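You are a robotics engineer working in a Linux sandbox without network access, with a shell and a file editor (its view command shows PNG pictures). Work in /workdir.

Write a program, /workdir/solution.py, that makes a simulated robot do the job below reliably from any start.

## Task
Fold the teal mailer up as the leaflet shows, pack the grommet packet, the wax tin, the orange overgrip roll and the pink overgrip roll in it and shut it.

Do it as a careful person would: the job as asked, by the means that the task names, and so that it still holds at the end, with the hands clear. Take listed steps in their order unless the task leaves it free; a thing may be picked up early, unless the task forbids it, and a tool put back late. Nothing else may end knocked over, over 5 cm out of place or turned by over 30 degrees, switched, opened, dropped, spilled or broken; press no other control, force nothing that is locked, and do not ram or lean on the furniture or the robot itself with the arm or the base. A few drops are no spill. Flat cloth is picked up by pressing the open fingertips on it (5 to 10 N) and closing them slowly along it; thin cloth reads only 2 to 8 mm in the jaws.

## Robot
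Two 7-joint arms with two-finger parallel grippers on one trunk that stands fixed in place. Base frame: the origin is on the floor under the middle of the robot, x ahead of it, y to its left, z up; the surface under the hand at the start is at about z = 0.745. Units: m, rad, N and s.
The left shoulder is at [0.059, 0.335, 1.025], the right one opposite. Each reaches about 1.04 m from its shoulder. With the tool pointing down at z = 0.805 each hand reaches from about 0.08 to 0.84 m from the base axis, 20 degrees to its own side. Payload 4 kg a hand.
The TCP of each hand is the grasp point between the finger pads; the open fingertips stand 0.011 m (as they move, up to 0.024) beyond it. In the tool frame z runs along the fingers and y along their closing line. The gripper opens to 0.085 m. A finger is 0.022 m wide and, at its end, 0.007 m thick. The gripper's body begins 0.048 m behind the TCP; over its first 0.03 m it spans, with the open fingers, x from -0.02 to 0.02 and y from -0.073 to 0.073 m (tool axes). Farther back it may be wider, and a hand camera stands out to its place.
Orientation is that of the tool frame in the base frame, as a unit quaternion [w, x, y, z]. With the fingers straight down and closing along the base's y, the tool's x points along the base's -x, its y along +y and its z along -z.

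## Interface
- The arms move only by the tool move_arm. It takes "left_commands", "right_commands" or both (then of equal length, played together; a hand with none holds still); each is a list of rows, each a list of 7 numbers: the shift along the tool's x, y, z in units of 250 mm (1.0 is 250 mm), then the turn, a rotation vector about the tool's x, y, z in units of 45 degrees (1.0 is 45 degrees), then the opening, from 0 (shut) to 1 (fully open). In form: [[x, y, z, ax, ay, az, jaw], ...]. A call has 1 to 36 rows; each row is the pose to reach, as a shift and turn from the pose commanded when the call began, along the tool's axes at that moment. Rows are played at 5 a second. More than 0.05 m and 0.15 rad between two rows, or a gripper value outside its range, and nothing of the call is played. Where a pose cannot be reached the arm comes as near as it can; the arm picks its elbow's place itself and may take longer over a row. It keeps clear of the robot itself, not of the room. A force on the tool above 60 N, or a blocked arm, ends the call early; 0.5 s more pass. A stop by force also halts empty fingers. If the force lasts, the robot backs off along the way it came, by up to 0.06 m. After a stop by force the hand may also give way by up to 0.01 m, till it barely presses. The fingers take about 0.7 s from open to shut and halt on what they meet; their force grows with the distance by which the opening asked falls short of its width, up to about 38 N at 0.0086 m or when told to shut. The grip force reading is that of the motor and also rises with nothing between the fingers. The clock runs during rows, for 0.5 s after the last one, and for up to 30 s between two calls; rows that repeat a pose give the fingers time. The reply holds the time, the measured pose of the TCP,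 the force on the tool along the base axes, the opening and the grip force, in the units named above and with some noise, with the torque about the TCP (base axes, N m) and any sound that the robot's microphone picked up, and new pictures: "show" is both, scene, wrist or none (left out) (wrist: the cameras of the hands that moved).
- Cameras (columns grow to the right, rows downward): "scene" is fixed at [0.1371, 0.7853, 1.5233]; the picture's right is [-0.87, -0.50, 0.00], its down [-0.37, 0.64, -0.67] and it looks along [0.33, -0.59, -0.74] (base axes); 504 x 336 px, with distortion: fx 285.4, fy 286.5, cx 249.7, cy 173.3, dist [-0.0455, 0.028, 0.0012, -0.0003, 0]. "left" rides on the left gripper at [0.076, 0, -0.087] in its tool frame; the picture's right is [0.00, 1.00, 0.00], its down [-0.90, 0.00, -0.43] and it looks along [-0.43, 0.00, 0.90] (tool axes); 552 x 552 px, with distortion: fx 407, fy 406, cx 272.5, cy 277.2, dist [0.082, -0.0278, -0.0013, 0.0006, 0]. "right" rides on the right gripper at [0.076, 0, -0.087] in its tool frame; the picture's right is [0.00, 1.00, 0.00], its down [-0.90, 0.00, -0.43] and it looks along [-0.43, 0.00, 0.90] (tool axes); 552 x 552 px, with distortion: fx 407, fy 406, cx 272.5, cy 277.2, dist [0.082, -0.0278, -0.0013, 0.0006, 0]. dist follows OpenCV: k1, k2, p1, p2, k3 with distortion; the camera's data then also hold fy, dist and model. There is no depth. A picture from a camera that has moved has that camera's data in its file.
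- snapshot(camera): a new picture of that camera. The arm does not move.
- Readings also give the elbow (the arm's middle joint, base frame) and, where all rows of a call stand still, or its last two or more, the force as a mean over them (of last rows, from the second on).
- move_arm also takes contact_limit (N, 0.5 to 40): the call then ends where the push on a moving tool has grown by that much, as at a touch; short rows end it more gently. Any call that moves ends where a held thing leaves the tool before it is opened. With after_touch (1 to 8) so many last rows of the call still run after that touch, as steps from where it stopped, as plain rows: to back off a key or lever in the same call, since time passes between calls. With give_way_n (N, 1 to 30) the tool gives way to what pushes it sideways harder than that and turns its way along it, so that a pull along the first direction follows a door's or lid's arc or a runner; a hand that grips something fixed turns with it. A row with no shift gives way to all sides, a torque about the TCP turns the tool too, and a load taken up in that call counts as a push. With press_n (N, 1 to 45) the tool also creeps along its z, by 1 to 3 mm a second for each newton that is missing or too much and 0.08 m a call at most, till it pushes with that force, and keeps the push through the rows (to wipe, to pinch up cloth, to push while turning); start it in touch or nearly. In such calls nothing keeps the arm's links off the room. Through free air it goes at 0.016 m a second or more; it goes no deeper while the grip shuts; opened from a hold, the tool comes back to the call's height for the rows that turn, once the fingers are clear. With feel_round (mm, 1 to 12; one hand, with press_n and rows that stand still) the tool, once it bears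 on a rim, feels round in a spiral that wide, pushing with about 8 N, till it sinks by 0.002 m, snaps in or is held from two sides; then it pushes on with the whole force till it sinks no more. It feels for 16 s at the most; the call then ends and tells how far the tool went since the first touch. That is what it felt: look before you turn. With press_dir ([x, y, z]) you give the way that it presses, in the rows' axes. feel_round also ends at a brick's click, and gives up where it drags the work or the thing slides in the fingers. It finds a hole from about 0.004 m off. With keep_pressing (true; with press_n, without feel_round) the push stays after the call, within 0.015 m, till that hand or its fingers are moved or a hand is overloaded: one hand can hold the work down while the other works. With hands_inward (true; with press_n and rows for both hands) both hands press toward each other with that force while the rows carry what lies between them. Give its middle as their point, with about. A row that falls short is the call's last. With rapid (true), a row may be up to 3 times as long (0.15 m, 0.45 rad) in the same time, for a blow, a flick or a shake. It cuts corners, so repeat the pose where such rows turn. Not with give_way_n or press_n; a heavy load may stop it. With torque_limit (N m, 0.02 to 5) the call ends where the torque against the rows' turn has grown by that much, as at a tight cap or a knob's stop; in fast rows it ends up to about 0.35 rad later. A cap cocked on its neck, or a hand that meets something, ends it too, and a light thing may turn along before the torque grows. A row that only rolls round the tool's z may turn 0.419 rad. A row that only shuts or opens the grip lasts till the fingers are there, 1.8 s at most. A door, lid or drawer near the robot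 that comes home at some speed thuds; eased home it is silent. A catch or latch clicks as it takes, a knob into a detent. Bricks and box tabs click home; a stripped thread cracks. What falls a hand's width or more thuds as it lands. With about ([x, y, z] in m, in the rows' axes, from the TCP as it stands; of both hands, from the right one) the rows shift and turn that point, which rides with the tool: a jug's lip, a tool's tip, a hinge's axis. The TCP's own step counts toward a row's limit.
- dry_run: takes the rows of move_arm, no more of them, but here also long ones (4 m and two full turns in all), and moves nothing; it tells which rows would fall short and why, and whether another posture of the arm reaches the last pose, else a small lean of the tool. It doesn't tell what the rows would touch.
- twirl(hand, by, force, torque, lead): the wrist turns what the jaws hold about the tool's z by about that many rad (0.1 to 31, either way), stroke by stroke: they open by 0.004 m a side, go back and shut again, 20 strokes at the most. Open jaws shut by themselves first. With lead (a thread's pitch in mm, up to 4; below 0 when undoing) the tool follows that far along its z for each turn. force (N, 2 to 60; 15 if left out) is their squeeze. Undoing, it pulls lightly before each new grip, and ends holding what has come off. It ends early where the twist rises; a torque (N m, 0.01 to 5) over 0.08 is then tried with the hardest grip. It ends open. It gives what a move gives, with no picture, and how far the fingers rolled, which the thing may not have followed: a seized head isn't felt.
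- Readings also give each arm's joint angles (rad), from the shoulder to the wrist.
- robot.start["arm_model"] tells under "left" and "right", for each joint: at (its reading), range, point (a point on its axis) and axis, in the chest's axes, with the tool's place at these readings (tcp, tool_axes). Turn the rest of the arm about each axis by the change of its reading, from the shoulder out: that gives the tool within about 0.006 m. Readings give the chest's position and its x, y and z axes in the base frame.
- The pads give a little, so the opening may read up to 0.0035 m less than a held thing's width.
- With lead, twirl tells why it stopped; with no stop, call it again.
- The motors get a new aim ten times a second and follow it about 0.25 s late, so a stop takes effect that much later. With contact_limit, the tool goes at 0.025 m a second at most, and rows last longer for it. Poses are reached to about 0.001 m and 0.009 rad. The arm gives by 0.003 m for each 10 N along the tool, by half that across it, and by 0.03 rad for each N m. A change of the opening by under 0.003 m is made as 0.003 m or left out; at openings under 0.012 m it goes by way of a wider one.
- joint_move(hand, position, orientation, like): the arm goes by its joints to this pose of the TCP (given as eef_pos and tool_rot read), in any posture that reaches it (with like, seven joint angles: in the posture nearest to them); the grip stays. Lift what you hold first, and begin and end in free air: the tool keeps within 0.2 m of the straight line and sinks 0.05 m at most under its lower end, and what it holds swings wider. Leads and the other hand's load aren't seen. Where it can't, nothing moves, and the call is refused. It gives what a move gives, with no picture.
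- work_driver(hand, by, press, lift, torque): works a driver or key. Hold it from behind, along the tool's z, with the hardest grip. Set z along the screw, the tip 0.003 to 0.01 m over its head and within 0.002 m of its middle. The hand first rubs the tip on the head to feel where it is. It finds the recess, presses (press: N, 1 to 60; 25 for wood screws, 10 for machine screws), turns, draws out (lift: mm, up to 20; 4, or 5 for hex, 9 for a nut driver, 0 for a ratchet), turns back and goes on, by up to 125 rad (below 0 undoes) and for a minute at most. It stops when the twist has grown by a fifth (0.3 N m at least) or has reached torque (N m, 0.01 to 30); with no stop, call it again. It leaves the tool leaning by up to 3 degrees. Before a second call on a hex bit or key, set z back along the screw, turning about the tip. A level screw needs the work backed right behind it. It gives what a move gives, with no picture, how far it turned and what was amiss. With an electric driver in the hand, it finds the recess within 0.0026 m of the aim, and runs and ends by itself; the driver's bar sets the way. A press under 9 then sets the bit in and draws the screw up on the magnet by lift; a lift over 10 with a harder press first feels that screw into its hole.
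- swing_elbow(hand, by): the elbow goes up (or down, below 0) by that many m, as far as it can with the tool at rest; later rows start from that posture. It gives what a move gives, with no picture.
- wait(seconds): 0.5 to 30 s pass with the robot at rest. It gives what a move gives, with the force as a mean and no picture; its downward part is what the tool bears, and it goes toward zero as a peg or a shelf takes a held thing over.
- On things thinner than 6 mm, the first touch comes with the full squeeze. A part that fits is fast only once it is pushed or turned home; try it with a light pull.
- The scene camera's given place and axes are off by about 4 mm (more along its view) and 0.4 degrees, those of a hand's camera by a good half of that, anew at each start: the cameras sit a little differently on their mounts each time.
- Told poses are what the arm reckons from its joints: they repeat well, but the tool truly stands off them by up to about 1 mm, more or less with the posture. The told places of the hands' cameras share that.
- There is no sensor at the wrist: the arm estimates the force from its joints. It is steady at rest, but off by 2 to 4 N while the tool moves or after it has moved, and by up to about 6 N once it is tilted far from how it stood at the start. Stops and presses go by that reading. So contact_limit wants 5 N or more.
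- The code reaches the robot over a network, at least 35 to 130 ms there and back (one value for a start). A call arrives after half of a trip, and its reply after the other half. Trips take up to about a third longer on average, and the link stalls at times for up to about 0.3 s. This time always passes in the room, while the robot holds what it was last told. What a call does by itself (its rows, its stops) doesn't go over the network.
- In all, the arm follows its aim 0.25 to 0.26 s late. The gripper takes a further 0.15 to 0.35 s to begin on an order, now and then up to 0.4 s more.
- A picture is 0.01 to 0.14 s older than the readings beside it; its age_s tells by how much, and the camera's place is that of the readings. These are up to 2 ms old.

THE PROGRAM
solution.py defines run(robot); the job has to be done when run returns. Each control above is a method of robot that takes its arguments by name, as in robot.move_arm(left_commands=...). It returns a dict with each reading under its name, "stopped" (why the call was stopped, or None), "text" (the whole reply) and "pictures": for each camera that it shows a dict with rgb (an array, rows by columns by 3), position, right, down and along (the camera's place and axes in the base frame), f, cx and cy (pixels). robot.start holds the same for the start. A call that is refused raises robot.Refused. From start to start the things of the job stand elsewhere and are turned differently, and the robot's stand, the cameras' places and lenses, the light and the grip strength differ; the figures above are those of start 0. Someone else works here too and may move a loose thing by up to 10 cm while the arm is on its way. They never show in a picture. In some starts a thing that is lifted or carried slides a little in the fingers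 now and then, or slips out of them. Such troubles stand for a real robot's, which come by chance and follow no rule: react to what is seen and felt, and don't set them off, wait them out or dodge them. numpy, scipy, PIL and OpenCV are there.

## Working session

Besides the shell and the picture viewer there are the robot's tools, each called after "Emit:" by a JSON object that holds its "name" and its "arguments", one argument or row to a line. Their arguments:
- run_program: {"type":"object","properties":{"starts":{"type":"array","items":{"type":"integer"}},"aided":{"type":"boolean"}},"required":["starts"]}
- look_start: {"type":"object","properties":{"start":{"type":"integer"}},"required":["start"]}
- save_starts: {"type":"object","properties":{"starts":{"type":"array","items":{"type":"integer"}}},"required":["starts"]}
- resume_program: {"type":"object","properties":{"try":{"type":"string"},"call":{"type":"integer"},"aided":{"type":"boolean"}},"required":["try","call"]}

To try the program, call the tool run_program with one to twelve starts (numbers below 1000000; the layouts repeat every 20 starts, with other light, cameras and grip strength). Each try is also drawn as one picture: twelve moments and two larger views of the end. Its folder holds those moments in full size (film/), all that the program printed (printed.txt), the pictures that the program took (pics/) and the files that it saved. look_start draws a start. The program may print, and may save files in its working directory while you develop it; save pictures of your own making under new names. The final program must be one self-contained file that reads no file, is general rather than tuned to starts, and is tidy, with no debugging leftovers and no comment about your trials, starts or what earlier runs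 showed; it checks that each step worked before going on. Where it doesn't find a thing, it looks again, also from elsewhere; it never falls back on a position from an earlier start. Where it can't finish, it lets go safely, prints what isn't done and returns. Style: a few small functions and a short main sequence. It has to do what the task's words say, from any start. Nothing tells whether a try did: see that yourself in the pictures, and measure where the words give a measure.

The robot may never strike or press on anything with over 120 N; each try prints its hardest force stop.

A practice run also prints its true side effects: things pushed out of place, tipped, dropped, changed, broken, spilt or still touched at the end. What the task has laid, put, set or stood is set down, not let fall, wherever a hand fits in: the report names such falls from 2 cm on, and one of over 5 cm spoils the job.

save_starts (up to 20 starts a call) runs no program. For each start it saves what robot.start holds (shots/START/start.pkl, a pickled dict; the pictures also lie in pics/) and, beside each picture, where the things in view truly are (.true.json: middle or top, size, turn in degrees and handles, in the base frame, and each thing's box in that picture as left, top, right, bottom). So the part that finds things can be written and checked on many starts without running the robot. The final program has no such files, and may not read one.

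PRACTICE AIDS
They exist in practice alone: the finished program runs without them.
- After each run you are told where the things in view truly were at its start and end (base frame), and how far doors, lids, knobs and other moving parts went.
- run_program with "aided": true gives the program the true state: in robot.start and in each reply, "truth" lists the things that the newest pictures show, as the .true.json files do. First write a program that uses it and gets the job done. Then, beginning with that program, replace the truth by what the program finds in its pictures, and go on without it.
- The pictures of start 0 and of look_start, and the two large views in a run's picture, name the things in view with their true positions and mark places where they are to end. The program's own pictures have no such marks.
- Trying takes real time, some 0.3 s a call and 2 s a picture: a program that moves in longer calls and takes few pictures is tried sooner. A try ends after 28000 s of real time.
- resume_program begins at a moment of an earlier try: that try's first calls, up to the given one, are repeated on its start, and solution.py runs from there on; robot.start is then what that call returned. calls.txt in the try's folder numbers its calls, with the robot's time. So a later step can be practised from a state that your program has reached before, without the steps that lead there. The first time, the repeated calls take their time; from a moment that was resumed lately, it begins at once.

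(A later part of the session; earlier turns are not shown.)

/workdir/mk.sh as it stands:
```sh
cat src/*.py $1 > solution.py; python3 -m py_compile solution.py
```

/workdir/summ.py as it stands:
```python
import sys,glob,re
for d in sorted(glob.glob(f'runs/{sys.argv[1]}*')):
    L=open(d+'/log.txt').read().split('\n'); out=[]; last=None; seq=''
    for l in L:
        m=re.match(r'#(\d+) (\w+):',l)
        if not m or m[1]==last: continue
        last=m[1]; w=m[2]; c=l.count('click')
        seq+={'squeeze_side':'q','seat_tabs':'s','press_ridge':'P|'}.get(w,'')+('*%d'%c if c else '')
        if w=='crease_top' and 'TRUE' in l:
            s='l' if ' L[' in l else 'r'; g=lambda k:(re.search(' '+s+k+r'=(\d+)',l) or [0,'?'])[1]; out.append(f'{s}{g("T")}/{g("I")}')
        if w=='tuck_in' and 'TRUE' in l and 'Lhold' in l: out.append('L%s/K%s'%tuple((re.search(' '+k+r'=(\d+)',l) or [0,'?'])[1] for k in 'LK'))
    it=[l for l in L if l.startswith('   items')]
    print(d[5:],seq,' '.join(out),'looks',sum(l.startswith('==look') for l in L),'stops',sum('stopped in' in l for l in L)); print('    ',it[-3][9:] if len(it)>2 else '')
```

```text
truly, at the end (base frame, m): teal mailer middle [0.546, 0.164, 0.746], turned -86.0 degrees; teal mailer right wall top middle [0.553, 0.064, 0.809], turned to 92.1 degrees (shut 90.0, open 0.0); teal mailer left wall top middle [0.538, 0.264, 0.81], turned to 90.4 degrees (shut 90.0, open 0.0); teal mailer right lid wing middle [0.552, 0.072, 0.785], turned to 89.0 degrees (shut 90.0, open 0.0); teal mailer right front ear middle [0.516, 0.061, 0.777], turned to 89.6 degrees (shut 90.0, open 0.0); teal mailer left lid wing middle [0.537, 0.256, 0.785], turned to 89.0 degrees (shut 90.0, open 0.0); teal mailer right outer wall middle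 [0.554, 0.061, 0.778], turned to 89.6 degrees (shut 90.0, open 0.0); teal mailer lid middle [0.546, 0.164, 0.809], turned to 89.7 degrees (shut 90.0, open 0.0); teal mailer left front ear middle [0.501, 0.261, 0.777], turned to 89.6 degrees (shut 90.0, open 0.0); teal mailer right inner wall middle [0.553, 0.068, 0.778], turned to 87.2 degrees (shut 90.0, open 0.0); teal mailer left outer wall middle [0.537, 0.267, 0.778], turned to 89.6 degrees (shut 90.0, open 0.0); teal mailer left inner wall middle [0.538, 0.26, 0.778], turned to 88.9 degrees (shut 90.0, open 0.0); teal mailer tuck flap middle [0.482, 0.159, 0.779], turned to 89.9 degrees (shut 90.0, open 0.0); teal mailer front wall middle [0.479, 0.159, 0.778], turned to 89.2 degrees (shut 90.0, open 0.0); teal mailer back wall middle [0.611, 0.169, 0.778], turned to 91.1 degrees (shut 90.0, open 0.0); order board middle [0.362, -0.171, 0.749], turned -138.0 degrees
truly, parts that move: teal mailer back wall turns from 90 (shut) to 0 (open) degrees: -0 at the start, -0.1 to 96 on the way, 91.1 at the end; teal mailer right back ear turns from 90 (shut) to 0 (open) degrees: 0 at the start, -1.2 to 153.5 on the way, 89.6 at the end; teal mailer right lid wing turns from 90 (shut) to 0 (open) degrees: 0 at the start, -0.1 to 90.9 on the way, 89 at the end; teal mailer lid turns from 90 (shut) to 0 (open) degrees: 0 at the start, -2.5 to 89.7 on the way, 89.7 at the end; teal mailer right outer wall turns from 90 (shut) to 0 (open) degrees: 0 at the start, 0 to 90.4 on the way, 89.6 at the end; teal mailer right wall top turns from 90 (shut) to 0 (open) degrees: 0 at the start, 0 to 99 on the way, 92.1 at the end; teal mailer right inner wall turns from 90 (shut) to 0 (open) degrees: 0 at the start, 0 to 105.2 on the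 way, 87.2 at the end; teal mailer tuck flap turns from 90 (shut) to 0 (open) degrees: -0 at the start, -0 to 113.3 on the way, 89.9 at the end
The mailer is folded, packed and shut.

start 109: the program ran to its end; ended at 926 s after 546 calls; force stops 1, the hardest at 60 N; side effects: none; picture: runs/068_start109/film.png
truly, at the start (base frame, m): teal mailer middle [0.361, 0.22, 0.746], turned -90.0 degrees; grommet packet middle [0.417, -0.265, 0.765], turned -158.0 degrees; teal mailer inside top [0.365, 0.22, 0.748], turned -90.0 degrees; wax tin middle [0.337, -0.292, 0.764], turned -162.0 degrees; orange overgrip roll middle [0.385, -0.17, 0.767], turned -162.0 degrees; pink overgrip roll middle [0.305, -0.197, 0.767], turned -142.0 degrees; order board middle [0.362, -0.233, 0.749], turned -162.0 degrees; red scrap tray middle [0.491, -0.475, 0.759], turned -90.0 degrees; teal mailer back wall middle [0.459, 0.22, 0.746], turned to -0.0 degrees (shut 90.0, open 0.0); teal mailer right back ear middle [0.458, 0.09, 0.746], turned to 0.0 degrees (shut 90.0, open 0.0); teal mailer right outer wall middle [0.361, 0.085, 0.746], turned to 0.0 degrees (shut 90.0, open 0.0); teal mailer right wall top middle [0.361, 0.05, 0.746], turned to 0.0 degrees (shut 90.0, open 0.0); teal mailer lid middle [0.555, 0.22, 0.746], turned to 0.0 degrees (shut 90.0, open 0.0); teal mailer right lid wing middle [0.557, 0.105, 0.746], turned to 0.0 degrees (shut 90.0, open 0.0); teal mailer right inner wall middle [0.361, 0.016, 0.746], turned to 0.0 degrees (shut 90.0, open 0.0); teal mailer front wall middle [0.263, 0.22, 0.746], turned to 0.0 degrees (shut 90.0, open 0.0)
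truly, at the end (base frame, m): teal mailer middle [0.543, 0.162, 0.746], turned -86.0 degrees; teal mailer right wall top middle [0.55, 0.062, 0.809], turned to 92.3 degrees (shut 90.0, open 0.0); teal mailer left wall top middle [0.536, 0.262, 0.809], turned to 91.3 degrees (shut 90.0, open 0.0); teal mailer right lid wing middle [0.549, 0.07, 0.785], turned to 89.0 degrees (shut 90.0, open 0.0); teal mailer right front ear middle [0.513, 0.06, 0.777], turned to 89.6 degrees (shut 90.0, open 0.0); teal mailer left lid wing middle [0.535, 0.254, 0.785], turned to 89.0 degrees (shut 90.0, open 0.0); teal mailer right outer wall middle [0.551, 0.059, 0.778], turned to 89.6 degrees (shut 90.0, open 0.0); teal mailer left front ear middle [0.499, 0.259, 0.777], turned to 89.6 degrees (shut 90.0, open 0.0); teal mailer lid middle [0.543, 0.162, 0.808], turned to 89.9 degrees (shut 90.0, open 0.0); teal mailer right inner wall middle [0.55, 0.066, 0.778], turned to 87.1 degrees (shut 90.0, open 0.0); teal mailer left outer wall middle [0.536, 0.265, 0.778], turned to 89.6 degrees (shut 90.0, open 0.0); teal mailer left inner wall middle [0.536, 0.258, 0.778], turned to 88.1 degrees (shut 90.0, open 0.0); teal mailer tuck flap middle [0.479, 0.157, 0.779], turned to 89.8 degrees (shut 90.0, open 0.0); teal mailer front wall middle [0.476, 0.157, 0.778], turned to 89.1 degrees (shut 90.0, open 0.0); teal mailer back wall middle [0.609, 0.167, 0.778], turned to 91.2 degrees (shut 90.0, open 0.0); mailer leaflet middle [0.807, 0.249, 0.878], turned -100.0 degrees
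truly, parts that move: teal mailer back wall turns from 90 (shut) to 0 (open) degrees: -0 at the start, -0.1 to 93.9 on the way, 91.2 at the end; teal mailer right back ear turns from 90 (shut) to 0 (open) degrees: 0 at the start, -1.2 to 155.8 on the way, 89.6 at the end; teal mailer right outer wall turns from 90 (shut) to 0 (open) degrees: 0 at the start, 0 to 90.4 on the way, 89.6 at the end; teal mailer right wall top turns from 90 (shut) to 0 (open) degrees: 0 at the start, -0.1 to 98.5 on the way, 92.3 at the end; teal mailer lid turns from 90 (shut) to 0 (open) degrees: 0 at the start, -1.7 to 89.9 on the way, 89.9 at the end; teal mailer right lid wing turns from 90 (shut) to 0 (open) degrees: 0 at the start, 0 to 90.9 on the way, 89 at the end; teal mailer right inner wall turns from 90 (shut) to 0 (open) degrees: 0 at the start, -0.1 to 105.7 on the way, 87.1 at the end; teal mailer front wall turns from 90 (shut) to 0 (open) degrees: 0 at the start, 0 to 91.2 on the way, 89.1 at the end
Setback in 'fold_front': stopped in row 2 (left hand): the force on the tool passed its limit at 60 N (the readings are from after the stop); the commanded pose is now the measured one.
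The mailer is folded, packed and shut.

start 111: the program ran to its end; ended at 755 s after 459 calls; force stops 0; side effects: none; picture: runs/068_start111/film.png
truly, at the start (base frame, m): teal mailer middle [0.457, 0.202, 0.746], turned -92.0 degrees; grommet packet middle [0.446, -0.135, 0.765], turned 1.0 degrees; teal mailer inside top [0.461, 0.201, 0.748], turned -92.0 degrees; wax tin middle [0.529, -0.139, 0.764], turned -3.0 degrees; orange overgrip roll middle [0.441, -0.235, 0.767], turned -3.0 degrees; pink overgrip roll middle [0.525, -0.239, 0.767], turned 17.0 degrees; teal mailer front wall middle [0.359, 0.206, 0.746], turned to 0.0 degrees (shut 90.0, open 0.0); order board middle [0.485, -0.185, 0.749], turned -3.0 degrees; teal mailer right outer wall middle [0.451, 0.067, 0.746], turned to 0.0 degrees (shut 90.0, open 0.0); teal mailer right front ear middle [0.354, 0.076, 0.746], turned to -0.0 degrees (shut 90.0, open 0.0); teal mailer right wall top middle [0.449, 0.032, 0.746], turned to 0.0 degrees (shut 90.0, open 0.0); teal mailer back wall middle [0.555, 0.197, 0.746], turned to -0.0 degrees (shut 90.0, open 0.0); teal mailer right back ear middle [0.548, 0.068, 0.746], turned to 0.0 degrees (shut 90.0, open 0.0); teal mailer right inner wall middle [0.448, -0.002, 0.746], turned to 0.0 degrees (shut 90.0, open 0.0); teal mailer left outer wall middle [0.462, 0.336, 0.746], turned to 0.0 degrees (shut 90.0, open 0.0); teal mailer left front ear middle [0.365, 0.335, 0.746], turned to -0.0 degrees (shut 90.0, open 0.0)
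truly, at the end (base frame, m): teal mailer middle [0.544, 0.165, 0.746], turned -86.0 degrees; teal mailer right wall top middle [0.551, 0.065, 0.809], turned to 91.4 degrees (shut 90.0, open 0.0); teal mailer left wall top middle [0.538, 0.265, 0.809], turned to 90.9 degrees (shut 90.0, open 0.0); teal mailer right lid wing middle [0.55, 0.073, 0.784], turned to 89.0 degrees (shut 90.0, open 0.0); teal mailer right front ear middle [0.514, 0.063, 0.777], turned to 89.6 degrees (shut 90.0, open 0.0); teal mailer left lid wing middle [0.538, 0.257, 0.784], turned to 89.0 degrees (shut 90.0, open 0.0); teal mailer right outer wall middle [0.551, 0.062, 0.778], turned to 89.6 degrees (shut 90.0, open 0.0); teal mailer right inner wall middle [0.551, 0.069, 0.778], turned to 87.9 degrees (shut 90.0, open 0.0); teal mailer lid middle [0.545, 0.165, 0.808], turned to 90.7 degrees (shut 90.0, open 0.0); teal mailer left front ear middle [0.501, 0.262, 0.777], turned to 89.6 degrees (shut 90.0, open 0.0); teal mailer left outer wall middle [0.537, 0.268, 0.778], turned to 89.6 degrees (shut 90.0, open 0.0); teal mailer left inner wall middle [0.538, 0.261, 0.778], turned to 88.4 degrees (shut 90.0, open 0.0); teal mailer tuck flap middle [0.481, 0.161, 0.778], turned to 88.8 degrees (shut 90.0, open 0.0); teal mailer front wall middle [0.477, 0.161, 0.778], turned to 89.3 degrees (shut 90.0, open 0.0); teal mailer back wall middle [0.61, 0.169, 0.778], turned to 90.6 degrees (shut 90.0, open 0.0); order board middle [0.485, -0.185, 0.749], turned -3.0 degrees
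truly, parts that move: teal mailer front wall turns from 90 (shut) to 0 (open) degrees: 0 at the start, 0 to 90.3 on the way, 89.3 at the end; teal mailer right outer wall turns from 90 (shut) to 0 (open) degrees: 0 at the start, 0 to 90.4 on the way, 89.6 at the end; teal mailer right front ear turns from 90 (shut) to 0 (open) degrees: -0 at the start, -0.9 to 155.6 on the way, 89.6 at the end; teal mailer right wall top turns from 90 (shut) to 0 (open) degrees: 0 at the start, 0 to 98.8 on the way, 91.4 at the end; teal mailer back wall turns from 90 (shut) to 0 (open) degrees: -0 at the start, -0.1 to 95.3 on the way, 90.6 at the end; teal mailer right back ear turns from 90 (shut) to 0 (open) degrees: 0 at the start, -1.3 to 154.9 on the way, 89.6 at the end; teal mailer right inner wall turns from 90 (shut) to 0 (open) degrees: 0 at the start, 0 to 102.2 on the way, 87.9 at the end; teal mailer left outer wall turns from 90 (shut) to 0 (open) degrees: 0 at the start, 0 to 92 on the way, 89.6 at the end
Setback in 'pack': something is in the way at the orange overgrip roll.
The mailer is folded, packed and shut.

start 113: the program ran to its end; ended at 740 s after 441 calls; force stops 0; side effects: none; picture: runs/068_start113/film.png
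truly, at the start (base frame, m): teal mailer middle [0.365, 0.25, 0.746], turned -101.0 degrees; grommet packet middle [0.425, -0.108, 0.765], turned 8.0 degrees; teal mailer inside top [0.368, 0.249, 0.748], turned -101.0 degrees; wax tin middle [0.509, -0.102, 0.764], turned 4.0 degrees; orange overgrip roll middle [0.431, -0.208, 0.767], turned 4.0 degrees; pink overgrip roll middle [0.515, -0.202, 0.767], turned 24.0 degrees; teal mailer back wall middle [0.461, 0.231, 0.746], turned to -0.0 degrees (shut 90.0, open 0.0); teal mailer lid middle [0.555, 0.212, 0.746], turned to 0.0 degrees (shut 90.0, open 0.0); teal mailer right lid wing middle [0.534, 0.098, 0.746], turned to 0.0 degrees (shut 90.0, open 0.0); order board middle [0.47, -0.153, 0.749], turned 4.0 degrees; teal mailer right back ear middle [0.434, 0.104, 0.746], turned to 0.0 degrees (shut 90.0, open 0.0); teal mailer left lid wing middle [0.579, 0.325, 0.746], turned to 0.0 degrees (shut 90.0, open 0.0); teal mailer left back ear middle [0.485, 0.358, 0.746], turned to 0.0 degrees (shut 90.0, open 0.0); teal mailer tuck flap middle [0.646, 0.194, 0.746], turned to -0.0 degrees (shut 90.0, open 0.0); teal mailer right outer wall middle [0.338, 0.117, 0.746], turned to 0.0 degrees (shut 90.0, open 0.0); teal mailer left outer wall middle [0.391, 0.382, 0.746], turned to 0.0 degrees (shut 90.0, open 0.0)
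truly, at the end (base frame, m): teal mailer middle [0.545, 0.165, 0.746], turned -86.0 degrees; teal mailer right wall top middle [0.552, 0.065, 0.809], turned to 91.9 degrees (shut 90.0, open 0.0); teal mailer left wall top middle [0.538, 0.265, 0.809], turned to 91.3 degrees (shut 90.0, open 0.0); teal mailer right lid wing middle [0.55, 0.073, 0.785], turned to 89.0 degrees (shut 90.0, open 0.0); teal mailer right front ear middle [0.515, 0.062, 0.777], turned to 89.6 degrees (shut 90.0, open 0.0); teal mailer left lid wing middle [0.538, 0.257, 0.785], turned to 89.0 degrees (shut 90.0, open 0.0); teal mailer lid middle [0.545, 0.165, 0.809], turned to 89.9 degrees (shut 90.0, open 0.0); teal mailer left front ear middle [0.501, 0.262, 0.777], turned to 89.6 degrees (shut 90.0, open 0.0); teal mailer right outer wall middle [0.552, 0.062, 0.778], turned to 89.6 degrees (shut 90.0, open 0.0); teal mailer right inner wall middle [0.551, 0.069, 0.778], turned to 87.4 degrees (shut 90.0, open 0.0); teal mailer left outer wall middle [0.537, 0.268, 0.778], turned to 89.6 degrees (shut 90.0, open 0.0); teal mailer left inner wall middle [0.538, 0.261, 0.778], turned to 88.0 degrees (shut 90.0, open 0.0); teal mailer tuck flap middle [0.481, 0.16, 0.78], turned to 89.8 degrees (shut 90.0, open 0.0); teal mailer front wall middle [0.478, 0.16, 0.778], turned to 89.4 degrees (shut 90.0, open 0.0); teal mailer back wall middle [0.611, 0.169, 0.778], turned to 90.8 degrees (shut 90.0, open 0.0); order board middle [0.47, -0.153, 0.749], turned 4.0 degrees
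truly, parts that move: teal mailer back wall turns from 90 (shut) to 0 (open) degrees: -0 at the start, -0.1 to 94.9 on the way, 90.8 at the end; teal mailer lid turns from 90 (shut) to 0 (open) degrees: 0 at the start, -2.3 to 89.9 on the way, 89.9 at the end; teal mailer right lid wing turns from 90 (shut) to 0 (open) degrees: 0 at the start, 0 to 90.6 on the way, 89 at the end; teal mailer right back ear turns from 90 (shut) to 0 (open) degrees: 0 at the start, -1.3 to 153.2 on the way, 89.6 at the end; teal mailer left lid wing turns from 90 (shut) to 0 (open) degrees: 0 at the start, 0 to 90.4 on the way, 89 at the end; teal mailer left back ear turns from 90 (shut) to 0 (open) degrees: 0 at the start, -1.3 to 155.6 on the way, 89.6 at the end; teal mailer tuck flap turns from 90 (shut) to 0 (open) degrees: -0 at the start, -0 to 108.1 on the way, 89.8 at the end; teal mailer right outer wall turns from 90 (shut) to 0 (open) degrees: 0 at the start, 0 to 90.4 on the way, 89.6 at the end
The mailer is folded, packed and shut.

start 117: the program ran to its end; ended at 784 s after 450 calls; force stops 0; side effects: none; picture: runs/068_start117/film.png
truly, at the start (base frame, m): teal mailer middle [0.366, 0.119, 0.746], turned -108.0 degrees; grommet packet middle [0.534, -0.302, 0.765], turned -154.0 degrees; teal mailer inside top [0.37, 0.118, 0.748], turned -108.0 degrees; wax tin middle [0.456, -0.333, 0.764], turned -158.0 degrees; orange overgrip roll middle [0.497, -0.209, 0.767], turned -158.0 degrees; pink overgrip roll middle [0.419, -0.24, 0.767], turned -138.0 degrees; teal mailer lid middle [0.551, 0.059, 0.746], turned to 0.0 degrees (shut 90.0, open 0.0); teal mailer back wall middle [0.459, 0.088, 0.746], turned to -0.0 degrees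 (shut 90.0, open 0.0); teal mailer left lid wing middle [0.588, 0.168, 0.746], turned to 0.0 degrees (shut 90.0, open 0.0); order board middle [0.477, -0.273, 0.749], turned -158.0 degrees; teal mailer tuck flap middle [0.639, 0.03, 0.746], turned to -0.0 degrees (shut 90.0, open 0.0); teal mailer right lid wing middle [0.517, -0.052, 0.746], turned to 0.0 degrees (shut 90.0, open 0.0); teal mailer left back ear middle [0.498, 0.212, 0.746], turned to 0.0 degrees (shut 90.0, open 0.0); teal mailer right back ear middle [0.418, -0.035, 0.746], turned to 0.0 degrees (shut 90.0, open 0.0); mailer leaflet middle [0.803, 0.133, 0.878], turned -98.0 degrees; teal mailer left outer wall middle [0.408, 0.247, 0.746], turned to 0.0 degrees (shut 90.0, open 0.0)
truly, at the end (base frame, m): teal mailer middle [0.543, 0.166, 0.746], turned -86.0 degrees; teal mailer right wall top middle [0.549, 0.066, 0.809], turned to 93.0 degrees (shut 90.0, open 0.0); teal mailer left wall top middle [0.537, 0.266, 0.809], turned to 91.1 degrees (shut 90.0, open 0.0); teal mailer right lid wing middle [0.548, 0.074, 0.784], turned to 89.0 degrees (shut 90.0, open 0.0); teal mailer right front ear middle [0.512, 0.064, 0.777], turned to 89.6 degrees (shut 90.0, open 0.0); teal mailer left lid wing middle [0.536, 0.258, 0.784], turned to 89.0 degrees (shut 90.0, open 0.0); teal mailer right outer wall middle [0.55, 0.063, 0.778], turned to 89.6 degrees (shut 90.0, open 0.0); teal mailer left front ear middle [0.5, 0.263, 0.777], turned to 89.6 degrees (shut 90.0, open 0.0); teal mailer right inner wall middle [0.549, 0.07, 0.778], turned to 86.4 degrees (shut 90.0, open 0.0); teal mailer lid middle [0.543, 0.166, 0.808], turned to 90.5 degrees (shut 90.0, open 0.0); teal mailer left outer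 wall middle [0.536, 0.269, 0.778], turned to 89.6 degrees (shut 90.0, open 0.0); teal mailer left inner wall middle [0.537, 0.262, 0.778], turned to 88.2 degrees (shut 90.0, open 0.0); teal mailer front wall middle [0.476, 0.162, 0.778], turned to 89.1 degrees (shut 90.0, open 0.0); teal mailer tuck flap middle [0.479, 0.162, 0.778], turned to 89.2 degrees (shut 90.0, open 0.0); teal mailer back wall middle [0.609, 0.17, 0.778], turned to 91.2 degrees (shut 90.0, open 0.0); mailer leaflet middle [0.803, 0.133, 0.878], turned -98.0 degrees
truly, parts that move: teal mailer lid turns from 90 (shut) to 0 (open) degrees: 0 at the start, -1.6 to 90.5 on the way, 90.5 at the end; teal mailer back wall turns from 90 (shut) to 0 (open) degrees: -0 at the start, -0.1 to 94.1 on the way, 91.2 at the end; teal mailer left lid wing turns from 90 (shut) to 0 (open) degrees: 0 at the start, 0 to 90.6 on the way, 89 at the end; teal mailer tuck flap turns from 90 (shut) to 0 (open) degrees: -0 at the start, -0 to 113.7 on the way, 89.2 at the end; teal mailer right lid wing turns from 90 (shut) to 0 (open) degrees: 0 at the start, 0 to 90.9 on the way, 89 at the end; teal mailer left back ear turns from 90 (shut) to 0 (open) degrees: 0 at the start, -1.3 to 155 on the way, 89.9 at the end; teal mailer right back ear turns from 90 (shut) to 0 (open) degrees: 0 at the start, -1.3 to 154.6 on the way, 89.6 at the end; teal mailer left outer wall turns from 90 (shut) to 0 (open) degrees: 0 at the start, 0 to 91.6 on the way, 89.6 at the end
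The mailer is folded, packed and shut.

start 118: the program ran to its end; ended at 774 s after 466 calls; force stops 1, the hardest at 60 N; side effects: none; picture: runs/068_start118/film.png
truly, at the start (base frame, m): teal mailer middle [0.457, 0.237, 0.746], turned -79.0 degrees; grommet packet middle [0.624, -0.186, 0.765], turned -179.0 degrees; teal mailer inside top [0.461, 0.238, 0.748], turned -79.0 degrees; wax tin middle [0.54, -0.182, 0.764], turned 177.0 degrees; orange overgrip roll middle [0.63, -0.087, 0.767], turned 177.0 degrees; pink overgrip roll middle [0.546, -0.082, 0.767], turned -163.0 degrees; teal mailer back wall middle [0.553, 0.256, 0.746], turned to -0.0 degrees (shut 90.0, open 0.0); teal mailer left outer wall middle [0.43, 0.369, 0.746], turned to 0.0 degrees (shut 90.0, open 0.0); teal mailer front wall middle [0.361, 0.218, 0.746], turned to 0.0 degrees (shut 90.0, open 0.0); teal mailer left back ear middle [0.526, 0.383, 0.746], turned to 0.0 degrees (shut 90.0, open 0.0); teal mailer right outer wall middle [0.483, 0.104, 0.746], turned to 0.0 degrees (shut 90.0, open 0.0); teal mailer left wall top middle [0.423, 0.403, 0.746], turned to 0.0 degrees (shut 90.0, open 0.0); teal mailer right back ear middle [0.577, 0.128, 0.746], turned to 0.0 degrees (shut 90.0, open 0.0); teal mailer left front ear middle [0.336, 0.345, 0.746], turned to -0.0 degrees (shut 90.0, open 0.0); teal mailer lid middle [0.647, 0.275, 0.746], turned to 0.0 degrees (shut 90.0, open 0.0); teal mailer right wall top middle [0.49, 0.07, 0.746], turned to 0.0 degrees (shut 90.0, open 0.0)
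truly, at the end (base frame, m): teal mailer middle [0.544, 0.164, 0.746], turned -86.0 degrees; teal mailer right wall top middle [0.551, 0.064, 0.809], turned to 93.1 degrees (shut 90.0, open 0.0); teal mailer left wall top middle [0.537, 0.264, 0.809], turned to 90.7 degrees (shut 90.0, open 0.0); teal mailer right lid wing middle [0.55, 0.072, 0.785], turned to 89.0 degrees (shut 90.0, open 0.0); teal mailer right front ear middle [0.514, 0.062, 0.777], turned to 89.6 degrees (shut 90.0, open 0.0); teal mailer left lid wing middle [0.536, 0.256, 0.785], turned to 89.0 degrees (shut 90.0, open 0.0); teal mailer lid middle [0.544, 0.164, 0.809], turned to 89.6 degrees (shut 90.0, open 0.0); teal mailer right outer wall middle [0.551, 0.061, 0.778], turned to 89.6 degrees (shut 90.0, open 0.0); teal mailer left front ear middle [0.5, 0.262, 0.777], turned to 89.6 degrees (shut 90.0, open 0.0); teal mailer right inner wall middle [0.551, 0.068, 0.778], turned to 86.3 degrees (shut 90.0, open 0.0); teal mailer left outer wall middle [0.536, 0.268, 0.778], turned to 89.6 degrees (shut 90.0, open 0.0); teal mailer left inner wall middle [0.537, 0.261, 0.778], turned to 88.7 degrees (shut 90.0, open 0.0); teal mailer tuck flap middle [0.48, 0.16, 0.78], turned to 90.0 degrees (shut 90.0, open 0.0); teal mailer front wall middle [0.477, 0.16, 0.778], turned to 89.2 degrees (shut 90.0, open 0.0); teal mailer back wall middle [0.61, 0.169, 0.778], turned to 91.1 degrees (shut 90.0, open 0.0); order board middle [0.585, -0.136, 0.749], turned 177.0 degrees
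truly, parts that move: teal mailer back wall turns from 90 (shut) to 0 (open) degrees: -0 at the start, -0.1 to 95 on the way, 91.1 at the end; teal mailer left outer wall turns from 90 (shut) to 0 (open) degrees: 0 at the start, 0 to 92.1 on the way, 89.6 at the end; teal mailer front wall turns from 90 (shut) to 0 (open) degrees: 0 at the start, 0 to 90.3 on the way, 89.2 at the end; teal mailer left back ear turns from 90 (shut) to 0 (open) degrees: 0 at the start, -1.2 to 156.4 on the way, 89.6 at the end; teal mailer right outer wall turns from 90 (shut) to 0 (open) degrees: 0 at the start, 0 to 90.5 on the way, 89.6 at the end; teal mailer left wall top turns from 90 (shut) to 0 (open) degrees: 0 at the start, -1.3 to 98.6 on the way, 90.7 at the end; teal mailer right back ear turns from 90 (shut) to 0 (open) degrees: 0 at the start, -1.2 to 154.4 on the way, 89.6 at the end; teal mailer left front ear turns from 90 (shut) to 0 (open) degrees: -0 at the start, -0.9 to 156.9 on the way, 89.6 at the end
Setback in 'fold_front': stopped in row 10 (left hand): the force on the tool passed its limit at 60 N (the readings are from after the stop); the commanded pose is now the measured one.
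The mailer is folded, packed and shut.

start 119: the program ran to its end; ended at 780 s after 483 calls; force stops 1, the hardest at 60 N; side effects: none; picture: runs/068_start119/film.png
truly, at the start (base frame, m): teal mailer middle [0.457, 0.238, 0.746], turned -96.0 degrees; grommet packet middle [0.406, -0.124, 0.765], turned 13.0 degrees; teal mailer inside top [0.461, 0.238, 0.748], turned -96.0 degrees; wax tin middle [0.489, -0.11, 0.764], turned 9.0 degrees; orange overgrip roll middle [0.422, -0.222, 0.767], turned 9.0 degrees; pink overgrip roll middle [0.505, -0.209, 0.767], turned 29.0 degrees; teal mailer back wall middle [0.555, 0.228, 0.746], turned to -0.0 degrees (shut 90.0, open 0.0); teal mailer right outer wall middle [0.443, 0.104, 0.746], turned to 0.0 degrees (shut 90.0, open 0.0); teal mailer front wall middle [0.36, 0.249, 0.746], turned to 0.0 degrees (shut 90.0, open 0.0); teal mailer right back ear middle [0.54, 0.099, 0.746], turned to 0.0 degrees (shut 90.0, open 0.0); teal mailer left outer wall middle [0.471, 0.373, 0.746], turned to 0.0 degrees (shut 90.0, open 0.0); teal mailer left back ear middle [0.567, 0.357, 0.746], turned to 0.0 degrees (shut 90.0, open 0.0); teal mailer lid middle [0.651, 0.218, 0.746], turned to 0.0 degrees (shut 90.0, open 0.0); teal mailer right wall top middle [0.439, 0.07, 0.746], turned to 0.0 degrees (shut 90.0, open 0.0); order board middle [0.455, -0.164, 0.749], turned 9.0 degrees; teal mailer left wall top middle [0.475, 0.407, 0.746], turned to 0.0 degrees (shut 90.0, open 0.0)
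truly, at the end (base frame, m): teal mailer middle [0.545, 0.167, 0.746], turned -86.0 degrees; teal mailer right wall top middle [0.552, 0.067, 0.809], turned to 92.3 degrees (shut 90.0, open 0.0); teal mailer left wall top middle [0.537, 0.267, 0.809], turned to 90.8 degrees (shut 90.0, open 0.0); teal mailer right lid wing middle [0.551, 0.075, 0.785], turned to 89.0 degrees (shut 90.0, open 0.0); teal mailer right front ear middle [0.515, 0.064, 0.777], turned to 89.6 degrees (shut 90.0, open 0.0); teal mailer left lid wing middle [0.537, 0.259, 0.785], turned to 89.0 degrees (shut 90.0, open 0.0); teal mailer lid middle [0.545, 0.167, 0.809], turned to 90.0 degrees (shut 90.0, open 0.0); teal mailer right outer wall middle [0.552, 0.064, 0.778], turned to 89.6 degrees (shut 90.0, open 0.0); teal mailer left front ear middle [0.501, 0.264, 0.777], turned to 89.6 degrees (shut 90.0, open 0.0); teal mailer right inner wall middle [0.552, 0.071, 0.778], turned to 87.0 degrees (shut 90.0, open 0.0); teal mailer left outer wall middle [0.537, 0.27, 0.778], turned to 89.6 degrees (shut 90.0, open 0.0); teal mailer left inner wall middle [0.538, 0.263, 0.778], turned to 88.5 degrees (shut 90.0, open 0.0); teal mailer tuck flap middle [0.481, 0.162, 0.78], turned to 89.7 degrees (shut 90.0, open 0.0); teal mailer front wall middle [0.478, 0.162, 0.778], turned to 89.5 degrees (shut 90.0, open 0.0); teal mailer back wall middle [0.611, 0.172, 0.778], turned to 90.9 degrees (shut 90.0, open 0.0); order board middle [0.455, -0.164, 0.749], turned 9.0 degrees
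truly, parts that move: teal mailer back wall turns from 90 (shut) to 0 (open) degrees: -0 at the start, -0 to 96 on the way, 90.9 at the end; teal mailer right outer wall turns from 90 (shut) to 0 (open) degrees: 0 at the start, 0 to 92.6 on the way, 89.6 at the end; teal mailer front wall turns from 90 (shut) to 0 (open) degrees: 0 at the start, 0 to 90.7 on the way, 89.5 at the end; teal mailer right back ear turns from 90 (shut) to 0 (open) degrees: 0 at the start, -1.3 to 154 on the way, 89.6 at the end; teal mailer left outer wall turns from 90 (shut) to 0 (open) degrees: 0 at the start, 0 to 91.6 on the way, 89.6 at the end; teal mailer left back ear turns from 90 (shut) to 0 (open) degrees: 0 at the start, -1.3 to 154.8 on the way, 89.7 at the end; teal mailer lid turns from 90 (shut) to 0 (open) degrees: 0 at the start, -1.4 to 90 on the way, 90 at the end; teal mailer right wall top turns from 90 (shut) to 0 (open) degrees: 0 at the start, 0 to 98.9 on the way, 92.3 at the end
Setback in 'fold_front': stopped in row 3 (left hand): the force on the tool passed its limit at 60 N (the readings are from after the stop); the commanded pose is now the measured one.
Setback in 'pack': the fingers missed the wax tin.
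The mailer is folded, packed and shut.
```

```bash
cd /workdir; python3 summ.py 068; for s in 109 118 119; do echo "--- $s"; grep -n -B7 -A2 "passed its limit" runs/068_start$s/log.txt | sed -E 's/ q\[[^]]*\]//g' | cut -c1-200; done
```

```text
068_start100 qqs*2sP|qqs*2sP| l50/43 l98/26 l87/29 r57/32 r99/24 r94/24 L50/K86 L71/K110 L83/K96 L83/K96 looks 20 stops 2
     grommet -32,-22,14 y180 t0 | wax 32,22,13 y39 t0 | orange 32,-31,16 y38 t0 | pink -32,40,16 y106 t0
068_start101 qqs*2sP|qqs*2sP| l56/33 l99/24 l90/24 r61/27 r99/24 r93/21 L50/K88 L69/K116 L82/K96 L82/K96 looks 19 stops 1
     grommet -31,-23,14 y0 t0 | wax 33,23,13 y252 t0 | orange 32,-33,16 y249 t0 | pink -32,40,16 y-89 t0
068_start102 qqs*2sP|qqs*2sP| l50/42 l98/27 l87/27 r51/33 r98/25 r90/25 L52/K86 L68/K113 L83/K96 L83/K96 looks 20 stops 0
     grommet -32,-22,14 y-1 t0 | wax 33,24,13 y-89 t0 | orange 32,-31,16 y-40 t0 | pink -31,39,16 y-68 t0
068_start104 qqs*2sP|qqs*2sP| l50/45 l99/27 l79/30 r51/34 r99/24 r89/24 L50/K87 L70/K115 L82/K97 L82/K97 looks 19 stops 0
     grommet -32,-23,14 y180 t0 | wax 33,22,13 y84 t0 | orange 32,-30,16 y218 t0 | pink -31,40,16 y150 t0
068_start106 qqs*2sP|qqs*2sP| l53/42 l99/25 l86/29 r56/32 r99/24 r92/24 L49/K88 L70/K112 L81/K97 L81/K97 looks 21 stops 3
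     grommet -32,-22,14 y180 t0 | wax 34,23,13 y29 t0 | orange 32,-30,16 y29 t0 | pink -30,39,16 y96 t0
068_start108 qqs*2sP|qqs*2sP| l53/38 l98/27 l84/27 r61/22 r99/23 r96/18 L50/K84 L69/K113 L80/K98 L80/K98 looks 20 stops 0
     grommet -32,-25,14 y0 t0 | wax 35,22,13 y-1 t0 | orange 33,-31,16 y-46 t0 | pink -30,37,16 y21 t0
068_start109 qqs*2sP|qqs*2sP| l51/41 l98/27 l83/30 r62/30 r98/24 r93/24 L51/K86 L67/K115 L83/K96 L83/K96 looks 24 stops 3
     grommet -31,-24,14 y0 t0 | wax 32,26,13 y20 t0 | orange 33,-33,16 y-67 t0 | pink -31,40,16 y-5 t0
068_start111 qqs*2sP|qqs*2sP| l52/36 l98/26 l79/23 r56/33 r99/24 r90/25 L50/K86 L70/K112 L83/K96 L83/K96 looks 20 stops 1
     grommet -32,-23,14 y181 t0 | wax 31,23,13 y91 t0 | orange 31,-31,16 y135 t0 | pink -34,40,16 y112 t0
068_start113 qqs*2sP|qqs*2sP| l51/38 l99/24 l81/24 r51/29 r99/23 r89/21 L50/K85 L71/K108 L82/K97 L82/K97 looks 19 stops 2
     grommet -33,-24,14 y180 t0 | wax 32,24,13 y95 t0 | orange 32,-32,16 y96 t0 | pink -32,40,16 y113 t0
068_start117 qqs*2sP|qqs*2sP| l49/40 l98/27 l88/27 r59/31 r98/24 r92/25 L50/K86 L69/K114 L82/K96 L82/K96 looks 19 stops 1
     grommet -33,-23,14 y0 t0 | wax 31,22,13 y-66 t0 | orange 32,-34,16 y-67 t0 | pink -32,38,16 y-46 t0
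068_start118 qqs*2sP|qqs*2sP| l47/43 l99/26 l77/27 r57/27 r99/23 r91/21 L49/K86 L69/K112 L81/K97 L82/K97 looks 20 stops 3
     grommet -31,-24,14 y-1 t0 | wax 33,25,13 y-91 t0 | orange 32,-30,16 y-92 t0 | pink -31,41,16 y-70 t0
068_start119 qqs*2sP|qqs*2sP| l56/33 l99/24 l91/22 r50/30 r99/24 r90/22 L50/K88 L71/K109 L83/K96 L83/K96 looks 21 stops 1
     grommet -34,-24,14 y180 t0 | wax 30,26,13 y147 t0 | orange 31,-28,16 y102 t0 | pink -31,37,16 y119 t0
--- 109
106-#148 hold:593 L[16 20 12] d[ 0.7 -0.2  0.3] g0 F[-1  3 -1]
107-#149 hold:598 L[15 21  9] d[1.1 0.7 8.4] g0 F[ 0  1 15]
108-#150 hold:598 L[15 21  9] d[ 2.3  0.7 17.3] g0 F[ 1 -2 37]
109-#151 lift_flap:655 Lhold F[ 1 -2 37] R[  30 -144    6] d[0.  0.7 0.7] g0 F[2 1 0]
110-#152 lift_flap:656 Lhold F[ 1 -1 37] R[  29 -145    0] d[-0.5  0.4  3.5] g0 F[2 1 5]
111-#153 lift_flap:658 Lhold F[ 1 -2 37] R[  30 -144    0] d[-0.1  0.4  0.2] g0 F[0 1 2]
112-#154 lift_flap:661 Lhold F[ 1 -1 36] R[  29 -141    0] d[ -0.6 -11.9   0.3] g0 F[  3 -12   5]
113:#155 lift_flap:669 Lhold F[-1  2  2] R[  30 -139    1] d[ -0.  -28.6 -43.6] g0 F[0 2 2] stopped in row 2 (left hand): the force on the tool passed its limit at 60 N (the readings are from after th
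114-#156 back_off:639 L[13 23  9] d[0. 0. 0.] g0 F[-1  2  2]
115-#157 back_off:639 L[-26  22  64] d[ 1.1 -0.5 -2. ] g0 F[ 0  2 -1]
--- 118
52-#79 hold:593 L[15 20 11] d[-0.3 -0.1 -0.1] g0 F[-1 -3  0]
53-#80 hold:598 L[15 20  9] d[ 1.5 -0.3  8.6] g0 F[ 0 -5 18]
54-#81 hold:598 L[15 20  9] d[ 2.5 -0.3 15.7] g0 F[ 0 -7 38]
55-#82 lift_flap:655 Lhold F[ 0 -7 38] R[  30 -145    6] d[ 0.2 -0.1  0.6] g0 F[1 0 1]
56-#83 lift_flap:656 Lhold F[ 0 -7 38] R[  30 -146    0] d[ 0.1 -0.6  2.8] g0 F[ 2 -1  5]
57-#84 lift_flap:658 Lhold F[ 0 -7 38] R[  31 -145    0] d[ 1.  -0.6  0.3] g0 F[ 0 -1  0]
58-#85 lift_flap:661 Lhold F[ 0 -6 37] R[  30 -140    0] d[  0.5 -10.8   0.5] g0 F[  5 -13   4]
59:#86 lift_flap:669 Lhold F[-3 -3  6] R[  29 -135   14] d[ -0.5 -24.8 -29.8] g0 F[0 0 1] stopped in row 10 (left hand): the force on the tool passed its limit at 60 N (the readings are from after the
60-#87 back_off:639 L[13 23  9] d[0. 0. 0.] g0 F[-3 -2  5]
61-#88 back_off:639 L[-27  23  65] d[ 0.8  0.1 -1. ] g0 F[ 0 -2  0]
--- 119
53-#80 hold:593 L[15 20 11] d[ 0.5 -0.2 -0.1] g0 F[ 0 -1  2]
54-#81 hold:598 L[14 20  9] d[ 0.8 -0.4  8.5] g0 F[ 1 -3 23]
55-#82 hold:598 L[14 20  9] d[ 1.5 -0.3 13.6] g0 F[ 1 -5 36]
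56-#83 lift_flap:655 Lhold F[ 1 -5 36] R[  31 -144    4] d[ 0.7  1.3 -0.7] g0 F[1 0 0]
57-#84 lift_flap:656 Lhold F[ 1 -5 36] R[  30 -144   -1] d[0.1 1.  2.4] g0 F[2 0 5]
58-#85 lift_flap:658 Lhold F[ 1 -5 36] R[  30 -144   -1] d[-0.1  0.3  0.3] g0 F[2 0 3]
59-#86 lift_flap:661 Lhold F[ 1 -4 36] R[  30 -140    0] d[  0.2 -10.9   0.5] g0 F[  5 -13   7]
60:#87 lift_flap:669 Lhold F[-1 -1  6] R[  30 -137    0] d[  0.4 -26.4 -44.7] g0 F[1 0 2] stopped in row 3 (left hand): the force on the tool passed its limit at 60 N (the readings are from after the 
61-#88 back_off:639 L[13 22  9] d[ 0.   0.  -0.1] g0 F[-1 -1  6]
62-#89 back_off:639 L[-27  22  66] d[ 0.9 -0.  -1.2] g0 F[ 2 -1  1]
```

```bash
cd /workdir && for s in 102 106 111 119; do echo "--- $s"; grep -E "^~~sight|pick_up|back_off|^   items" runs/068_start$s/log.txt | sed -E 's/ q\[[^]]*\]//g' | cut -c1-170 | awk '/back_off/{if(!b){for(i=NR-7;i<NR;i++) print a[i]}; b=1; n=3; next} {a[NR]=$0; if(b&&n>0){print "   after: " $0; n--; if(n==0)b=0}}' | grep -v "^$" | tail -22; done
```

```text
--- 102
~~sight #313 wax tin (array([474.7, 212.9,   0. ]), 0) true [472, 213, 13, -171.0, 0] err [ 2.7 -0.1 -2.5]
   items grommet -32,-17,14 y0 t0 | wax 32,29,13 y-89 t0 | orange 350,37,22 y261 t0 | pink 336,-46,22 y-79 t0
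~~sight #322 orange overgrip roll (array([ 525.1, -100.4,    9. ]), 0) true [524, -100, 22, 179.0, 0] err [ 1.1 -0.4  0. ]
~~sight #325 orange overgrip roll (array([ 525.2, -100.8,    9. ]), 0) true [524, -100, 22, 179.0, 0] err [ 1.2 -0.8  0. ]
#326 pick_up:987 R[350  34  47] d[-0.3  0.3 -0.1] g67 F[1 0 3]
#327 pick_up:988 R[351  35  19] d[ 0.1 -0.   0.5] g67 F[0 2 2]
#328 pick_up:992 R[350  35  19] d[-0.2  0.3 -0. ] g32 F[ 0  1 -1]
   after:    items grommet -32,-17,14 y0 t0 | wax 32,29,13 y-89 t0 | orange 400,-8,22 y-95 t0 | pink 336,-46,22 y-79 t0
   after: ~~sight #340 orange overgrip roll (array([ 488.4, -155.8,    9. ]), 0) true [487, -156, 22, -177.0, 0] err [1.4 0.2 0. ]
   after: ~~sight #343 orange overgrip roll (array([ 487.7, -155.9,    9. ]), 0) true [487, -156, 22, -177.0, 0] err [0.7 0.1 0. ]
--- 106
   items grommet 406,-111,20 y20 t0 | wax 487,-87,19 y16 t0 | orange 434,-207,22 y16 t0 | pink 514,-183,22 y36 t0
   items grommet 346,-59,20 y24 t0 | wax 425,-29,19 y20 t0 | orange 380,-152,22 y20 t0 | pink 459,-123,22 y40 t0
~~sight #270 grommet packet (array([ 429.1, -111.8,    9. ]), -58) true [429, -111, 20, -58.0, 0] err [ 0.1 -0.8  0. ]
~~sight #273 grommet packet (array([ 429.6, -111.1,    9. ]), -58) true [429, -111, 20, -58.0, 0] err [ 0.6 -0.1  0. ]
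#274 pick_up:987 R[344 -56  47] d[-0.2 -0.4  0.1] g63 F[0 0 1]
#275 pick_up:988 R[345 -56  31] d[-0.4  2.1 12. ] g62 F[-1  0  4] stopped in row 6 (right hand): the force on the tool changed by as much as was asked; the commanded pose
   after:    items grommet 374,-66,20 y24 t0 | wax 425,-29,19 y20 t0 | orange 380,-152,22 y20 t0 | pink 459,-123,22 y40 t0
   after: ~~sight #287 grommet packet (array([ 425.7, -141.3,    9. ]), -58) true [426, -140, 20, -58.0, 0] err [-0.3 -1.3 -0. ]
   after: ~~sight #290 grommet packet (array([ 426.3, -140.6,    9. ]), -58) true [426, -140, 20, -58.0, 0] err [ 0.3 -0.6 -0. ]
   items grommet 374,-66,20 y24 t0 | wax 425,-29,19 y20 t0 | orange 380,-152,22 y20 t0 | pink 459,-123,22 y40 t0
~~sight #287 grommet packet (array([ 425.7, -141.3,    9. ]), -58) true [426, -140, 20, -58.0, 0] err [-0.3 -1.3 -0. ]
~~sight #290 grommet packet (array([ 426.3, -140.6,    9. ]), -58) true [426, -140, 20, -58.0, 0] err [ 0.3 -0.6 -0. ]
#291 pick_up:987 R[374 -64  47] d[ 0.5 -0.3  0. ] g63 F[0 0 0]
#292 pick_up:988 R[373 -64  30] d[-0.5  1.3 11. ] g61 F[0 0 4] stopped in row 6 (right hand): the force on the tool changed by as much as was asked; the commanded pose no
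   after:    items grommet 374,-66,20 y24 t0 | wax 432,-25,19 y20 t0 | orange 380,-152,22 y20 t0 | pink 459,-123,22 y40 t0
   after: ~~sight #304 wax tin (array([ 475. , -191.5,    9. ]), 0) true [474, -191, 19, -62.0, 0] err [ 1.  -0.5  0.5]
   after: ~~sight #307 wax tin (array([ 475.3, -191.9,    9. ]), 0) true [474, -191, 19, -62.0, 0] err [ 1.3 -0.9  0.5]
--- 111
#303 pick_up:992 R[387  37  21] d[ 0.5 -0.1  1.8] g48 F[ 0  0 -2]
~~sight #313 wax tin (array([472.4, 215.9,   0. ]), 0) true [472, 213, 13, 7.0, 0] err [ 0.4  2.9 -2.5]
   items grommet -33,-17,14 y180 t0 | wax 31,29,13 y89 t0 | orange 471,-64,22 y79 t0 | pink 486,18,22 y99 t0
~~sight #322 orange overgrip roll (array([ 440.8, -233.6,    9. ]), 0) true [441, -235, 22, -3.0, 0] err [-0.2  1.4  0. ]
~~sight #325 orange overgrip roll (array([ 440.5, -232.8,    9. ]), 0) true [441, -235, 22, -3.0, 0] err [-0.5  2.2  0. ]
#326 pick_up:987 R[469 -66  47] d[ 0.1 -0.5  0.1] g67 F[0 0 0]
#327 pick_up:988 R[469 -65  34] d[-0.5 -0.4 14.5] g67 F[-1  0  2] stopped in row 6 (right hand): the force on the tool changed by as much as was asked; the commanded pose
   after:    items grommet -33,-17,14 y180 t0 | wax 31,29,13 y89 t0 | orange 429,-33,22 y79 t0 | pink 486,18,22 y99 t0
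   after: ~~sight #339 orange overgrip roll (array([ 465.1, -187.2,    9. ]), 0) true [466, -189, 22, -3.0, 0] err [-0.9  1.8  0. ]
   after: ~~sight #342 orange overgrip roll (array([ 465.8, -187.3,    9. ]), 0) true [466, -189, 22, -3.0, 0] err [-0.2  1.7  0. ]
--- 119
   after:    items grommet 416,-134,20 y92 t0 | wax 418,-50,19 y88 t0 | orange 515,-137,22 y88 t0 | pink 518,-53,22 y108 t0
   after:    items grommet 357,-85,20 y95 t0 | wax 354,-1,19 y91 t0 | orange 456,-83,22 y91 t0 | pink 455,1,22 y111 t0
   after: ~~sight #295 grommet packet (array([ 404.2, -122.5,    9. ]), 14) true [406, -124, 20, 13.0, 0] err [-1.8  1.5  0. ]
~~sight #311 grommet packet (array([416.2, 273.5,   0. ]), 98) true [418, 272, 14, 98.0, 0] err [-1.8  1.5 -3. ]
   items grommet -34,-18,14 y180 t0 | wax 354,-1,19 y91 t0 | orange 456,-83,22 y91 t0 | pink 455,1,22 y111 t0
~~sight #320 wax tin (array([ 486.5, -108.8,    9. ]), 0) true [489, -110, 19, 9.0, 0] err [-2.5  1.2  0.5]
~~sight #323 wax tin (array([ 486.9, -108.6,    9. ]), 0) true [489, -110, 19, 9.0, 0] err [-2.1  1.4  0.5]
#324 pick_up:987 R[353 -12  46] d[ 0.1 -0.4 -0.5] g71 F[1 0 1]
#325 pick_up:988 R[353  -4  19] d[-0.5  0.2  0.1] g71 F[1 1 2]
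#326 pick_up:992 R[353  -5  19] d[-0.4 -0.2  0.1] g37 F[ 1  1 -1]
   after:    items grommet -34,-18,14 y180 t0 | wax 381,-83,19 y91 t0 | orange 456,-83,22 y91 t0 | pink 455,1,22 y111 t0
   after: ~~sight #338 wax tin (array([ 411. , -146.9,    9. ]), 0) true [412, -148, 19, 9.0, 0] err [-1.   1.1  0.5]
   after: ~~sight #341 wax tin (array([ 410.8, -146.5,    9. ]), 0) true [412, -148, 19, 9.0, 0] err [-1.2  1.5  0.5]
```

```bash
cd /workdir && sed -n 80,90p runs/068_start119/calls.txt | cut -c1-420; cat res.py; grep -h -A1 "lift_flap:661" runs/068_start1*/log.txt | grep -A1 "R\[ *[23][0-9] -1" | grep -E "lift_flap:669" | sed -E 's/ q\[[^]]*\]//g' | cut -c1-110; grep -h "joints" runs/068_start119/log.txt | sed -n 4,5p
```

```text
80 118.0 s move_arm
81 119.6 s move_arm
82 120.8 s move_arm
83 122.3 s move_arm
84 123.7 s move_arm
85 124.5 s move_arm
86 126.1 s move_arm
87 127.2 s move_arm
88 128.2 s move_arm
89 130.0 s move_arm
90 131.9 s move_arm
"res.py RUN CALL [more python]: builds solution.py for a resume at that look"
import sys,json,os,glob
run,call=sys.argv[1],int(sys.argv[2]); os.system('sh mk.sh dev.py')
st=[json.loads(l) for l in open(f'runs/{run}/states.txt')]; st=[s for s in st if s['call']<=call][-1]
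open('solution.py','a').write('RESUME = %r\n'%{k:round(v,3) for k,v in st['state'].items()}+'\n'.join(sys.argv[3:])+'\n')
print('state from call',st['call'])
#86 lift_flap:669 Lhold F[ 0 -3 36] R[  30 -111   44] d[ 0.3 -0.8 -0.2] g0 F[ 1 -1  2]
#109 lift_flap:669 Lhold F[ 1 -4 37] R[  29 -114   44] d[-0.9 -3.9 -0.6] g0 F[ 1 -5  3]
#86 lift_flap:669 Lhold F[ 0 -2 33] R[  29 -119   46] d[-0.7 -9.2  1.8] g0 F[  3 -12   5]
#87 lift_flap:669 Lhold F[-1  0 33] R[  30 -120   46] d[ -0.3 -10.2   1.8] g0 F[  4 -13   7]
#86 lift_flap:669 Lhold F[ 1 -2 35] R[  29 -118   47] d[-1.4 -8.3  2.7] g0 F[  3 -11   4]
#86 lift_flap:669 Lhold F[ 2 -2 35] R[  30 -120   46] d[-0.3 -9.3  2.1] g0 F[  5 -12   6]
#86 lift_flap:669 Lhold F[ 1  0 33] R[  29 -118   45] d[-0.7 -8.2  0.9] g0 F[ 3 -9  4]
#86 lift_flap:669 Lhold F[ 0 -1 33] R[  30 -111   45] d[-0.2 -0.5  0.3] g0 F[0 1 0]
#109 lift_flap:669 Lhold F[ 0  1 34] R[  30 -110   45] d[ 0.2 -0.2  0.5] g0 F[1 0 1]
#132 lift_flap:669 Lhold F[-1  1 35] R[  30 -110   44] d[ 0.4  0.5 -0.3] g0 F[1 0 1]
#155 lift_flap:669 Lhold F[-1  2  2] R[  30 -139    1] d[ -0.  -28.6 -43.6] g0 F[0 2 2] stopped in row 2 (left
#179 lift_flap:669 Lhold F[ 0  0 33] R[  28 -115   47] d[-1.5 -6.2  2.4] g0 F[ 2 -9  4]
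#87 lift_flap:669 Lhold F[ 0  0 35] R[  29 -119   46] d[-0.5 -8.6  2. ] g0 F[  2 -10   4]
#86 lift_flap:669 Lhold F[-3 -1 37] R[  30 -119   46] d[-0.4 -8.4  2.1] g0 F[  2 -12   4]
#86 lift_flap:669 Lhold F[-4 -1 36] R[  29 -118   46] d[-0.5 -8.   2. ] g0 F[  3 -11   7]
#86 lift_flap:669 Lhold F[-3 -3  6] R[  29 -135   14] d[ -0.5 -24.8 -29.8] g0 F[0 0 1] stopped in row 10 (left
#110 lift_flap:669 Lhold F[-1 -3 36] R[  29 -118   47] d[-0.8 -8.2  2.6] g0 F[  4 -10   5]
#87 lift_flap:669 Lhold F[-1 -1  6] R[  30 -137    0] d[  0.4 -26.4 -44.7] g0 F[1 0 2] stopped in row 3 (left 
#111 lift_flap:669 Lhold F[ 3 -3 38] R[  29 -118   46] d[-0.6 -7.4  1.4] g0 F[ 5 -9  4]
   joints [-1.862, 0.614, -1.765, 1.829, 0.173, 1.218, 2.545] [-0.021, 0.554, 1.3719] [0.286, 0.597, -1.009, 1.37, 0.48, 0.955, 1.984] [0.2849, -0.272, 1.3761]
   joints [-1.866, 0.635, -1.803, 1.847, 0.202, 1.204, 2.491] [-0.024, 0.5599, 1.3669] [0.288, 0.592, -0.976, 1.36, 0.431, 0.953, 2.047] [0.283, -0.272, 1.3771]
```

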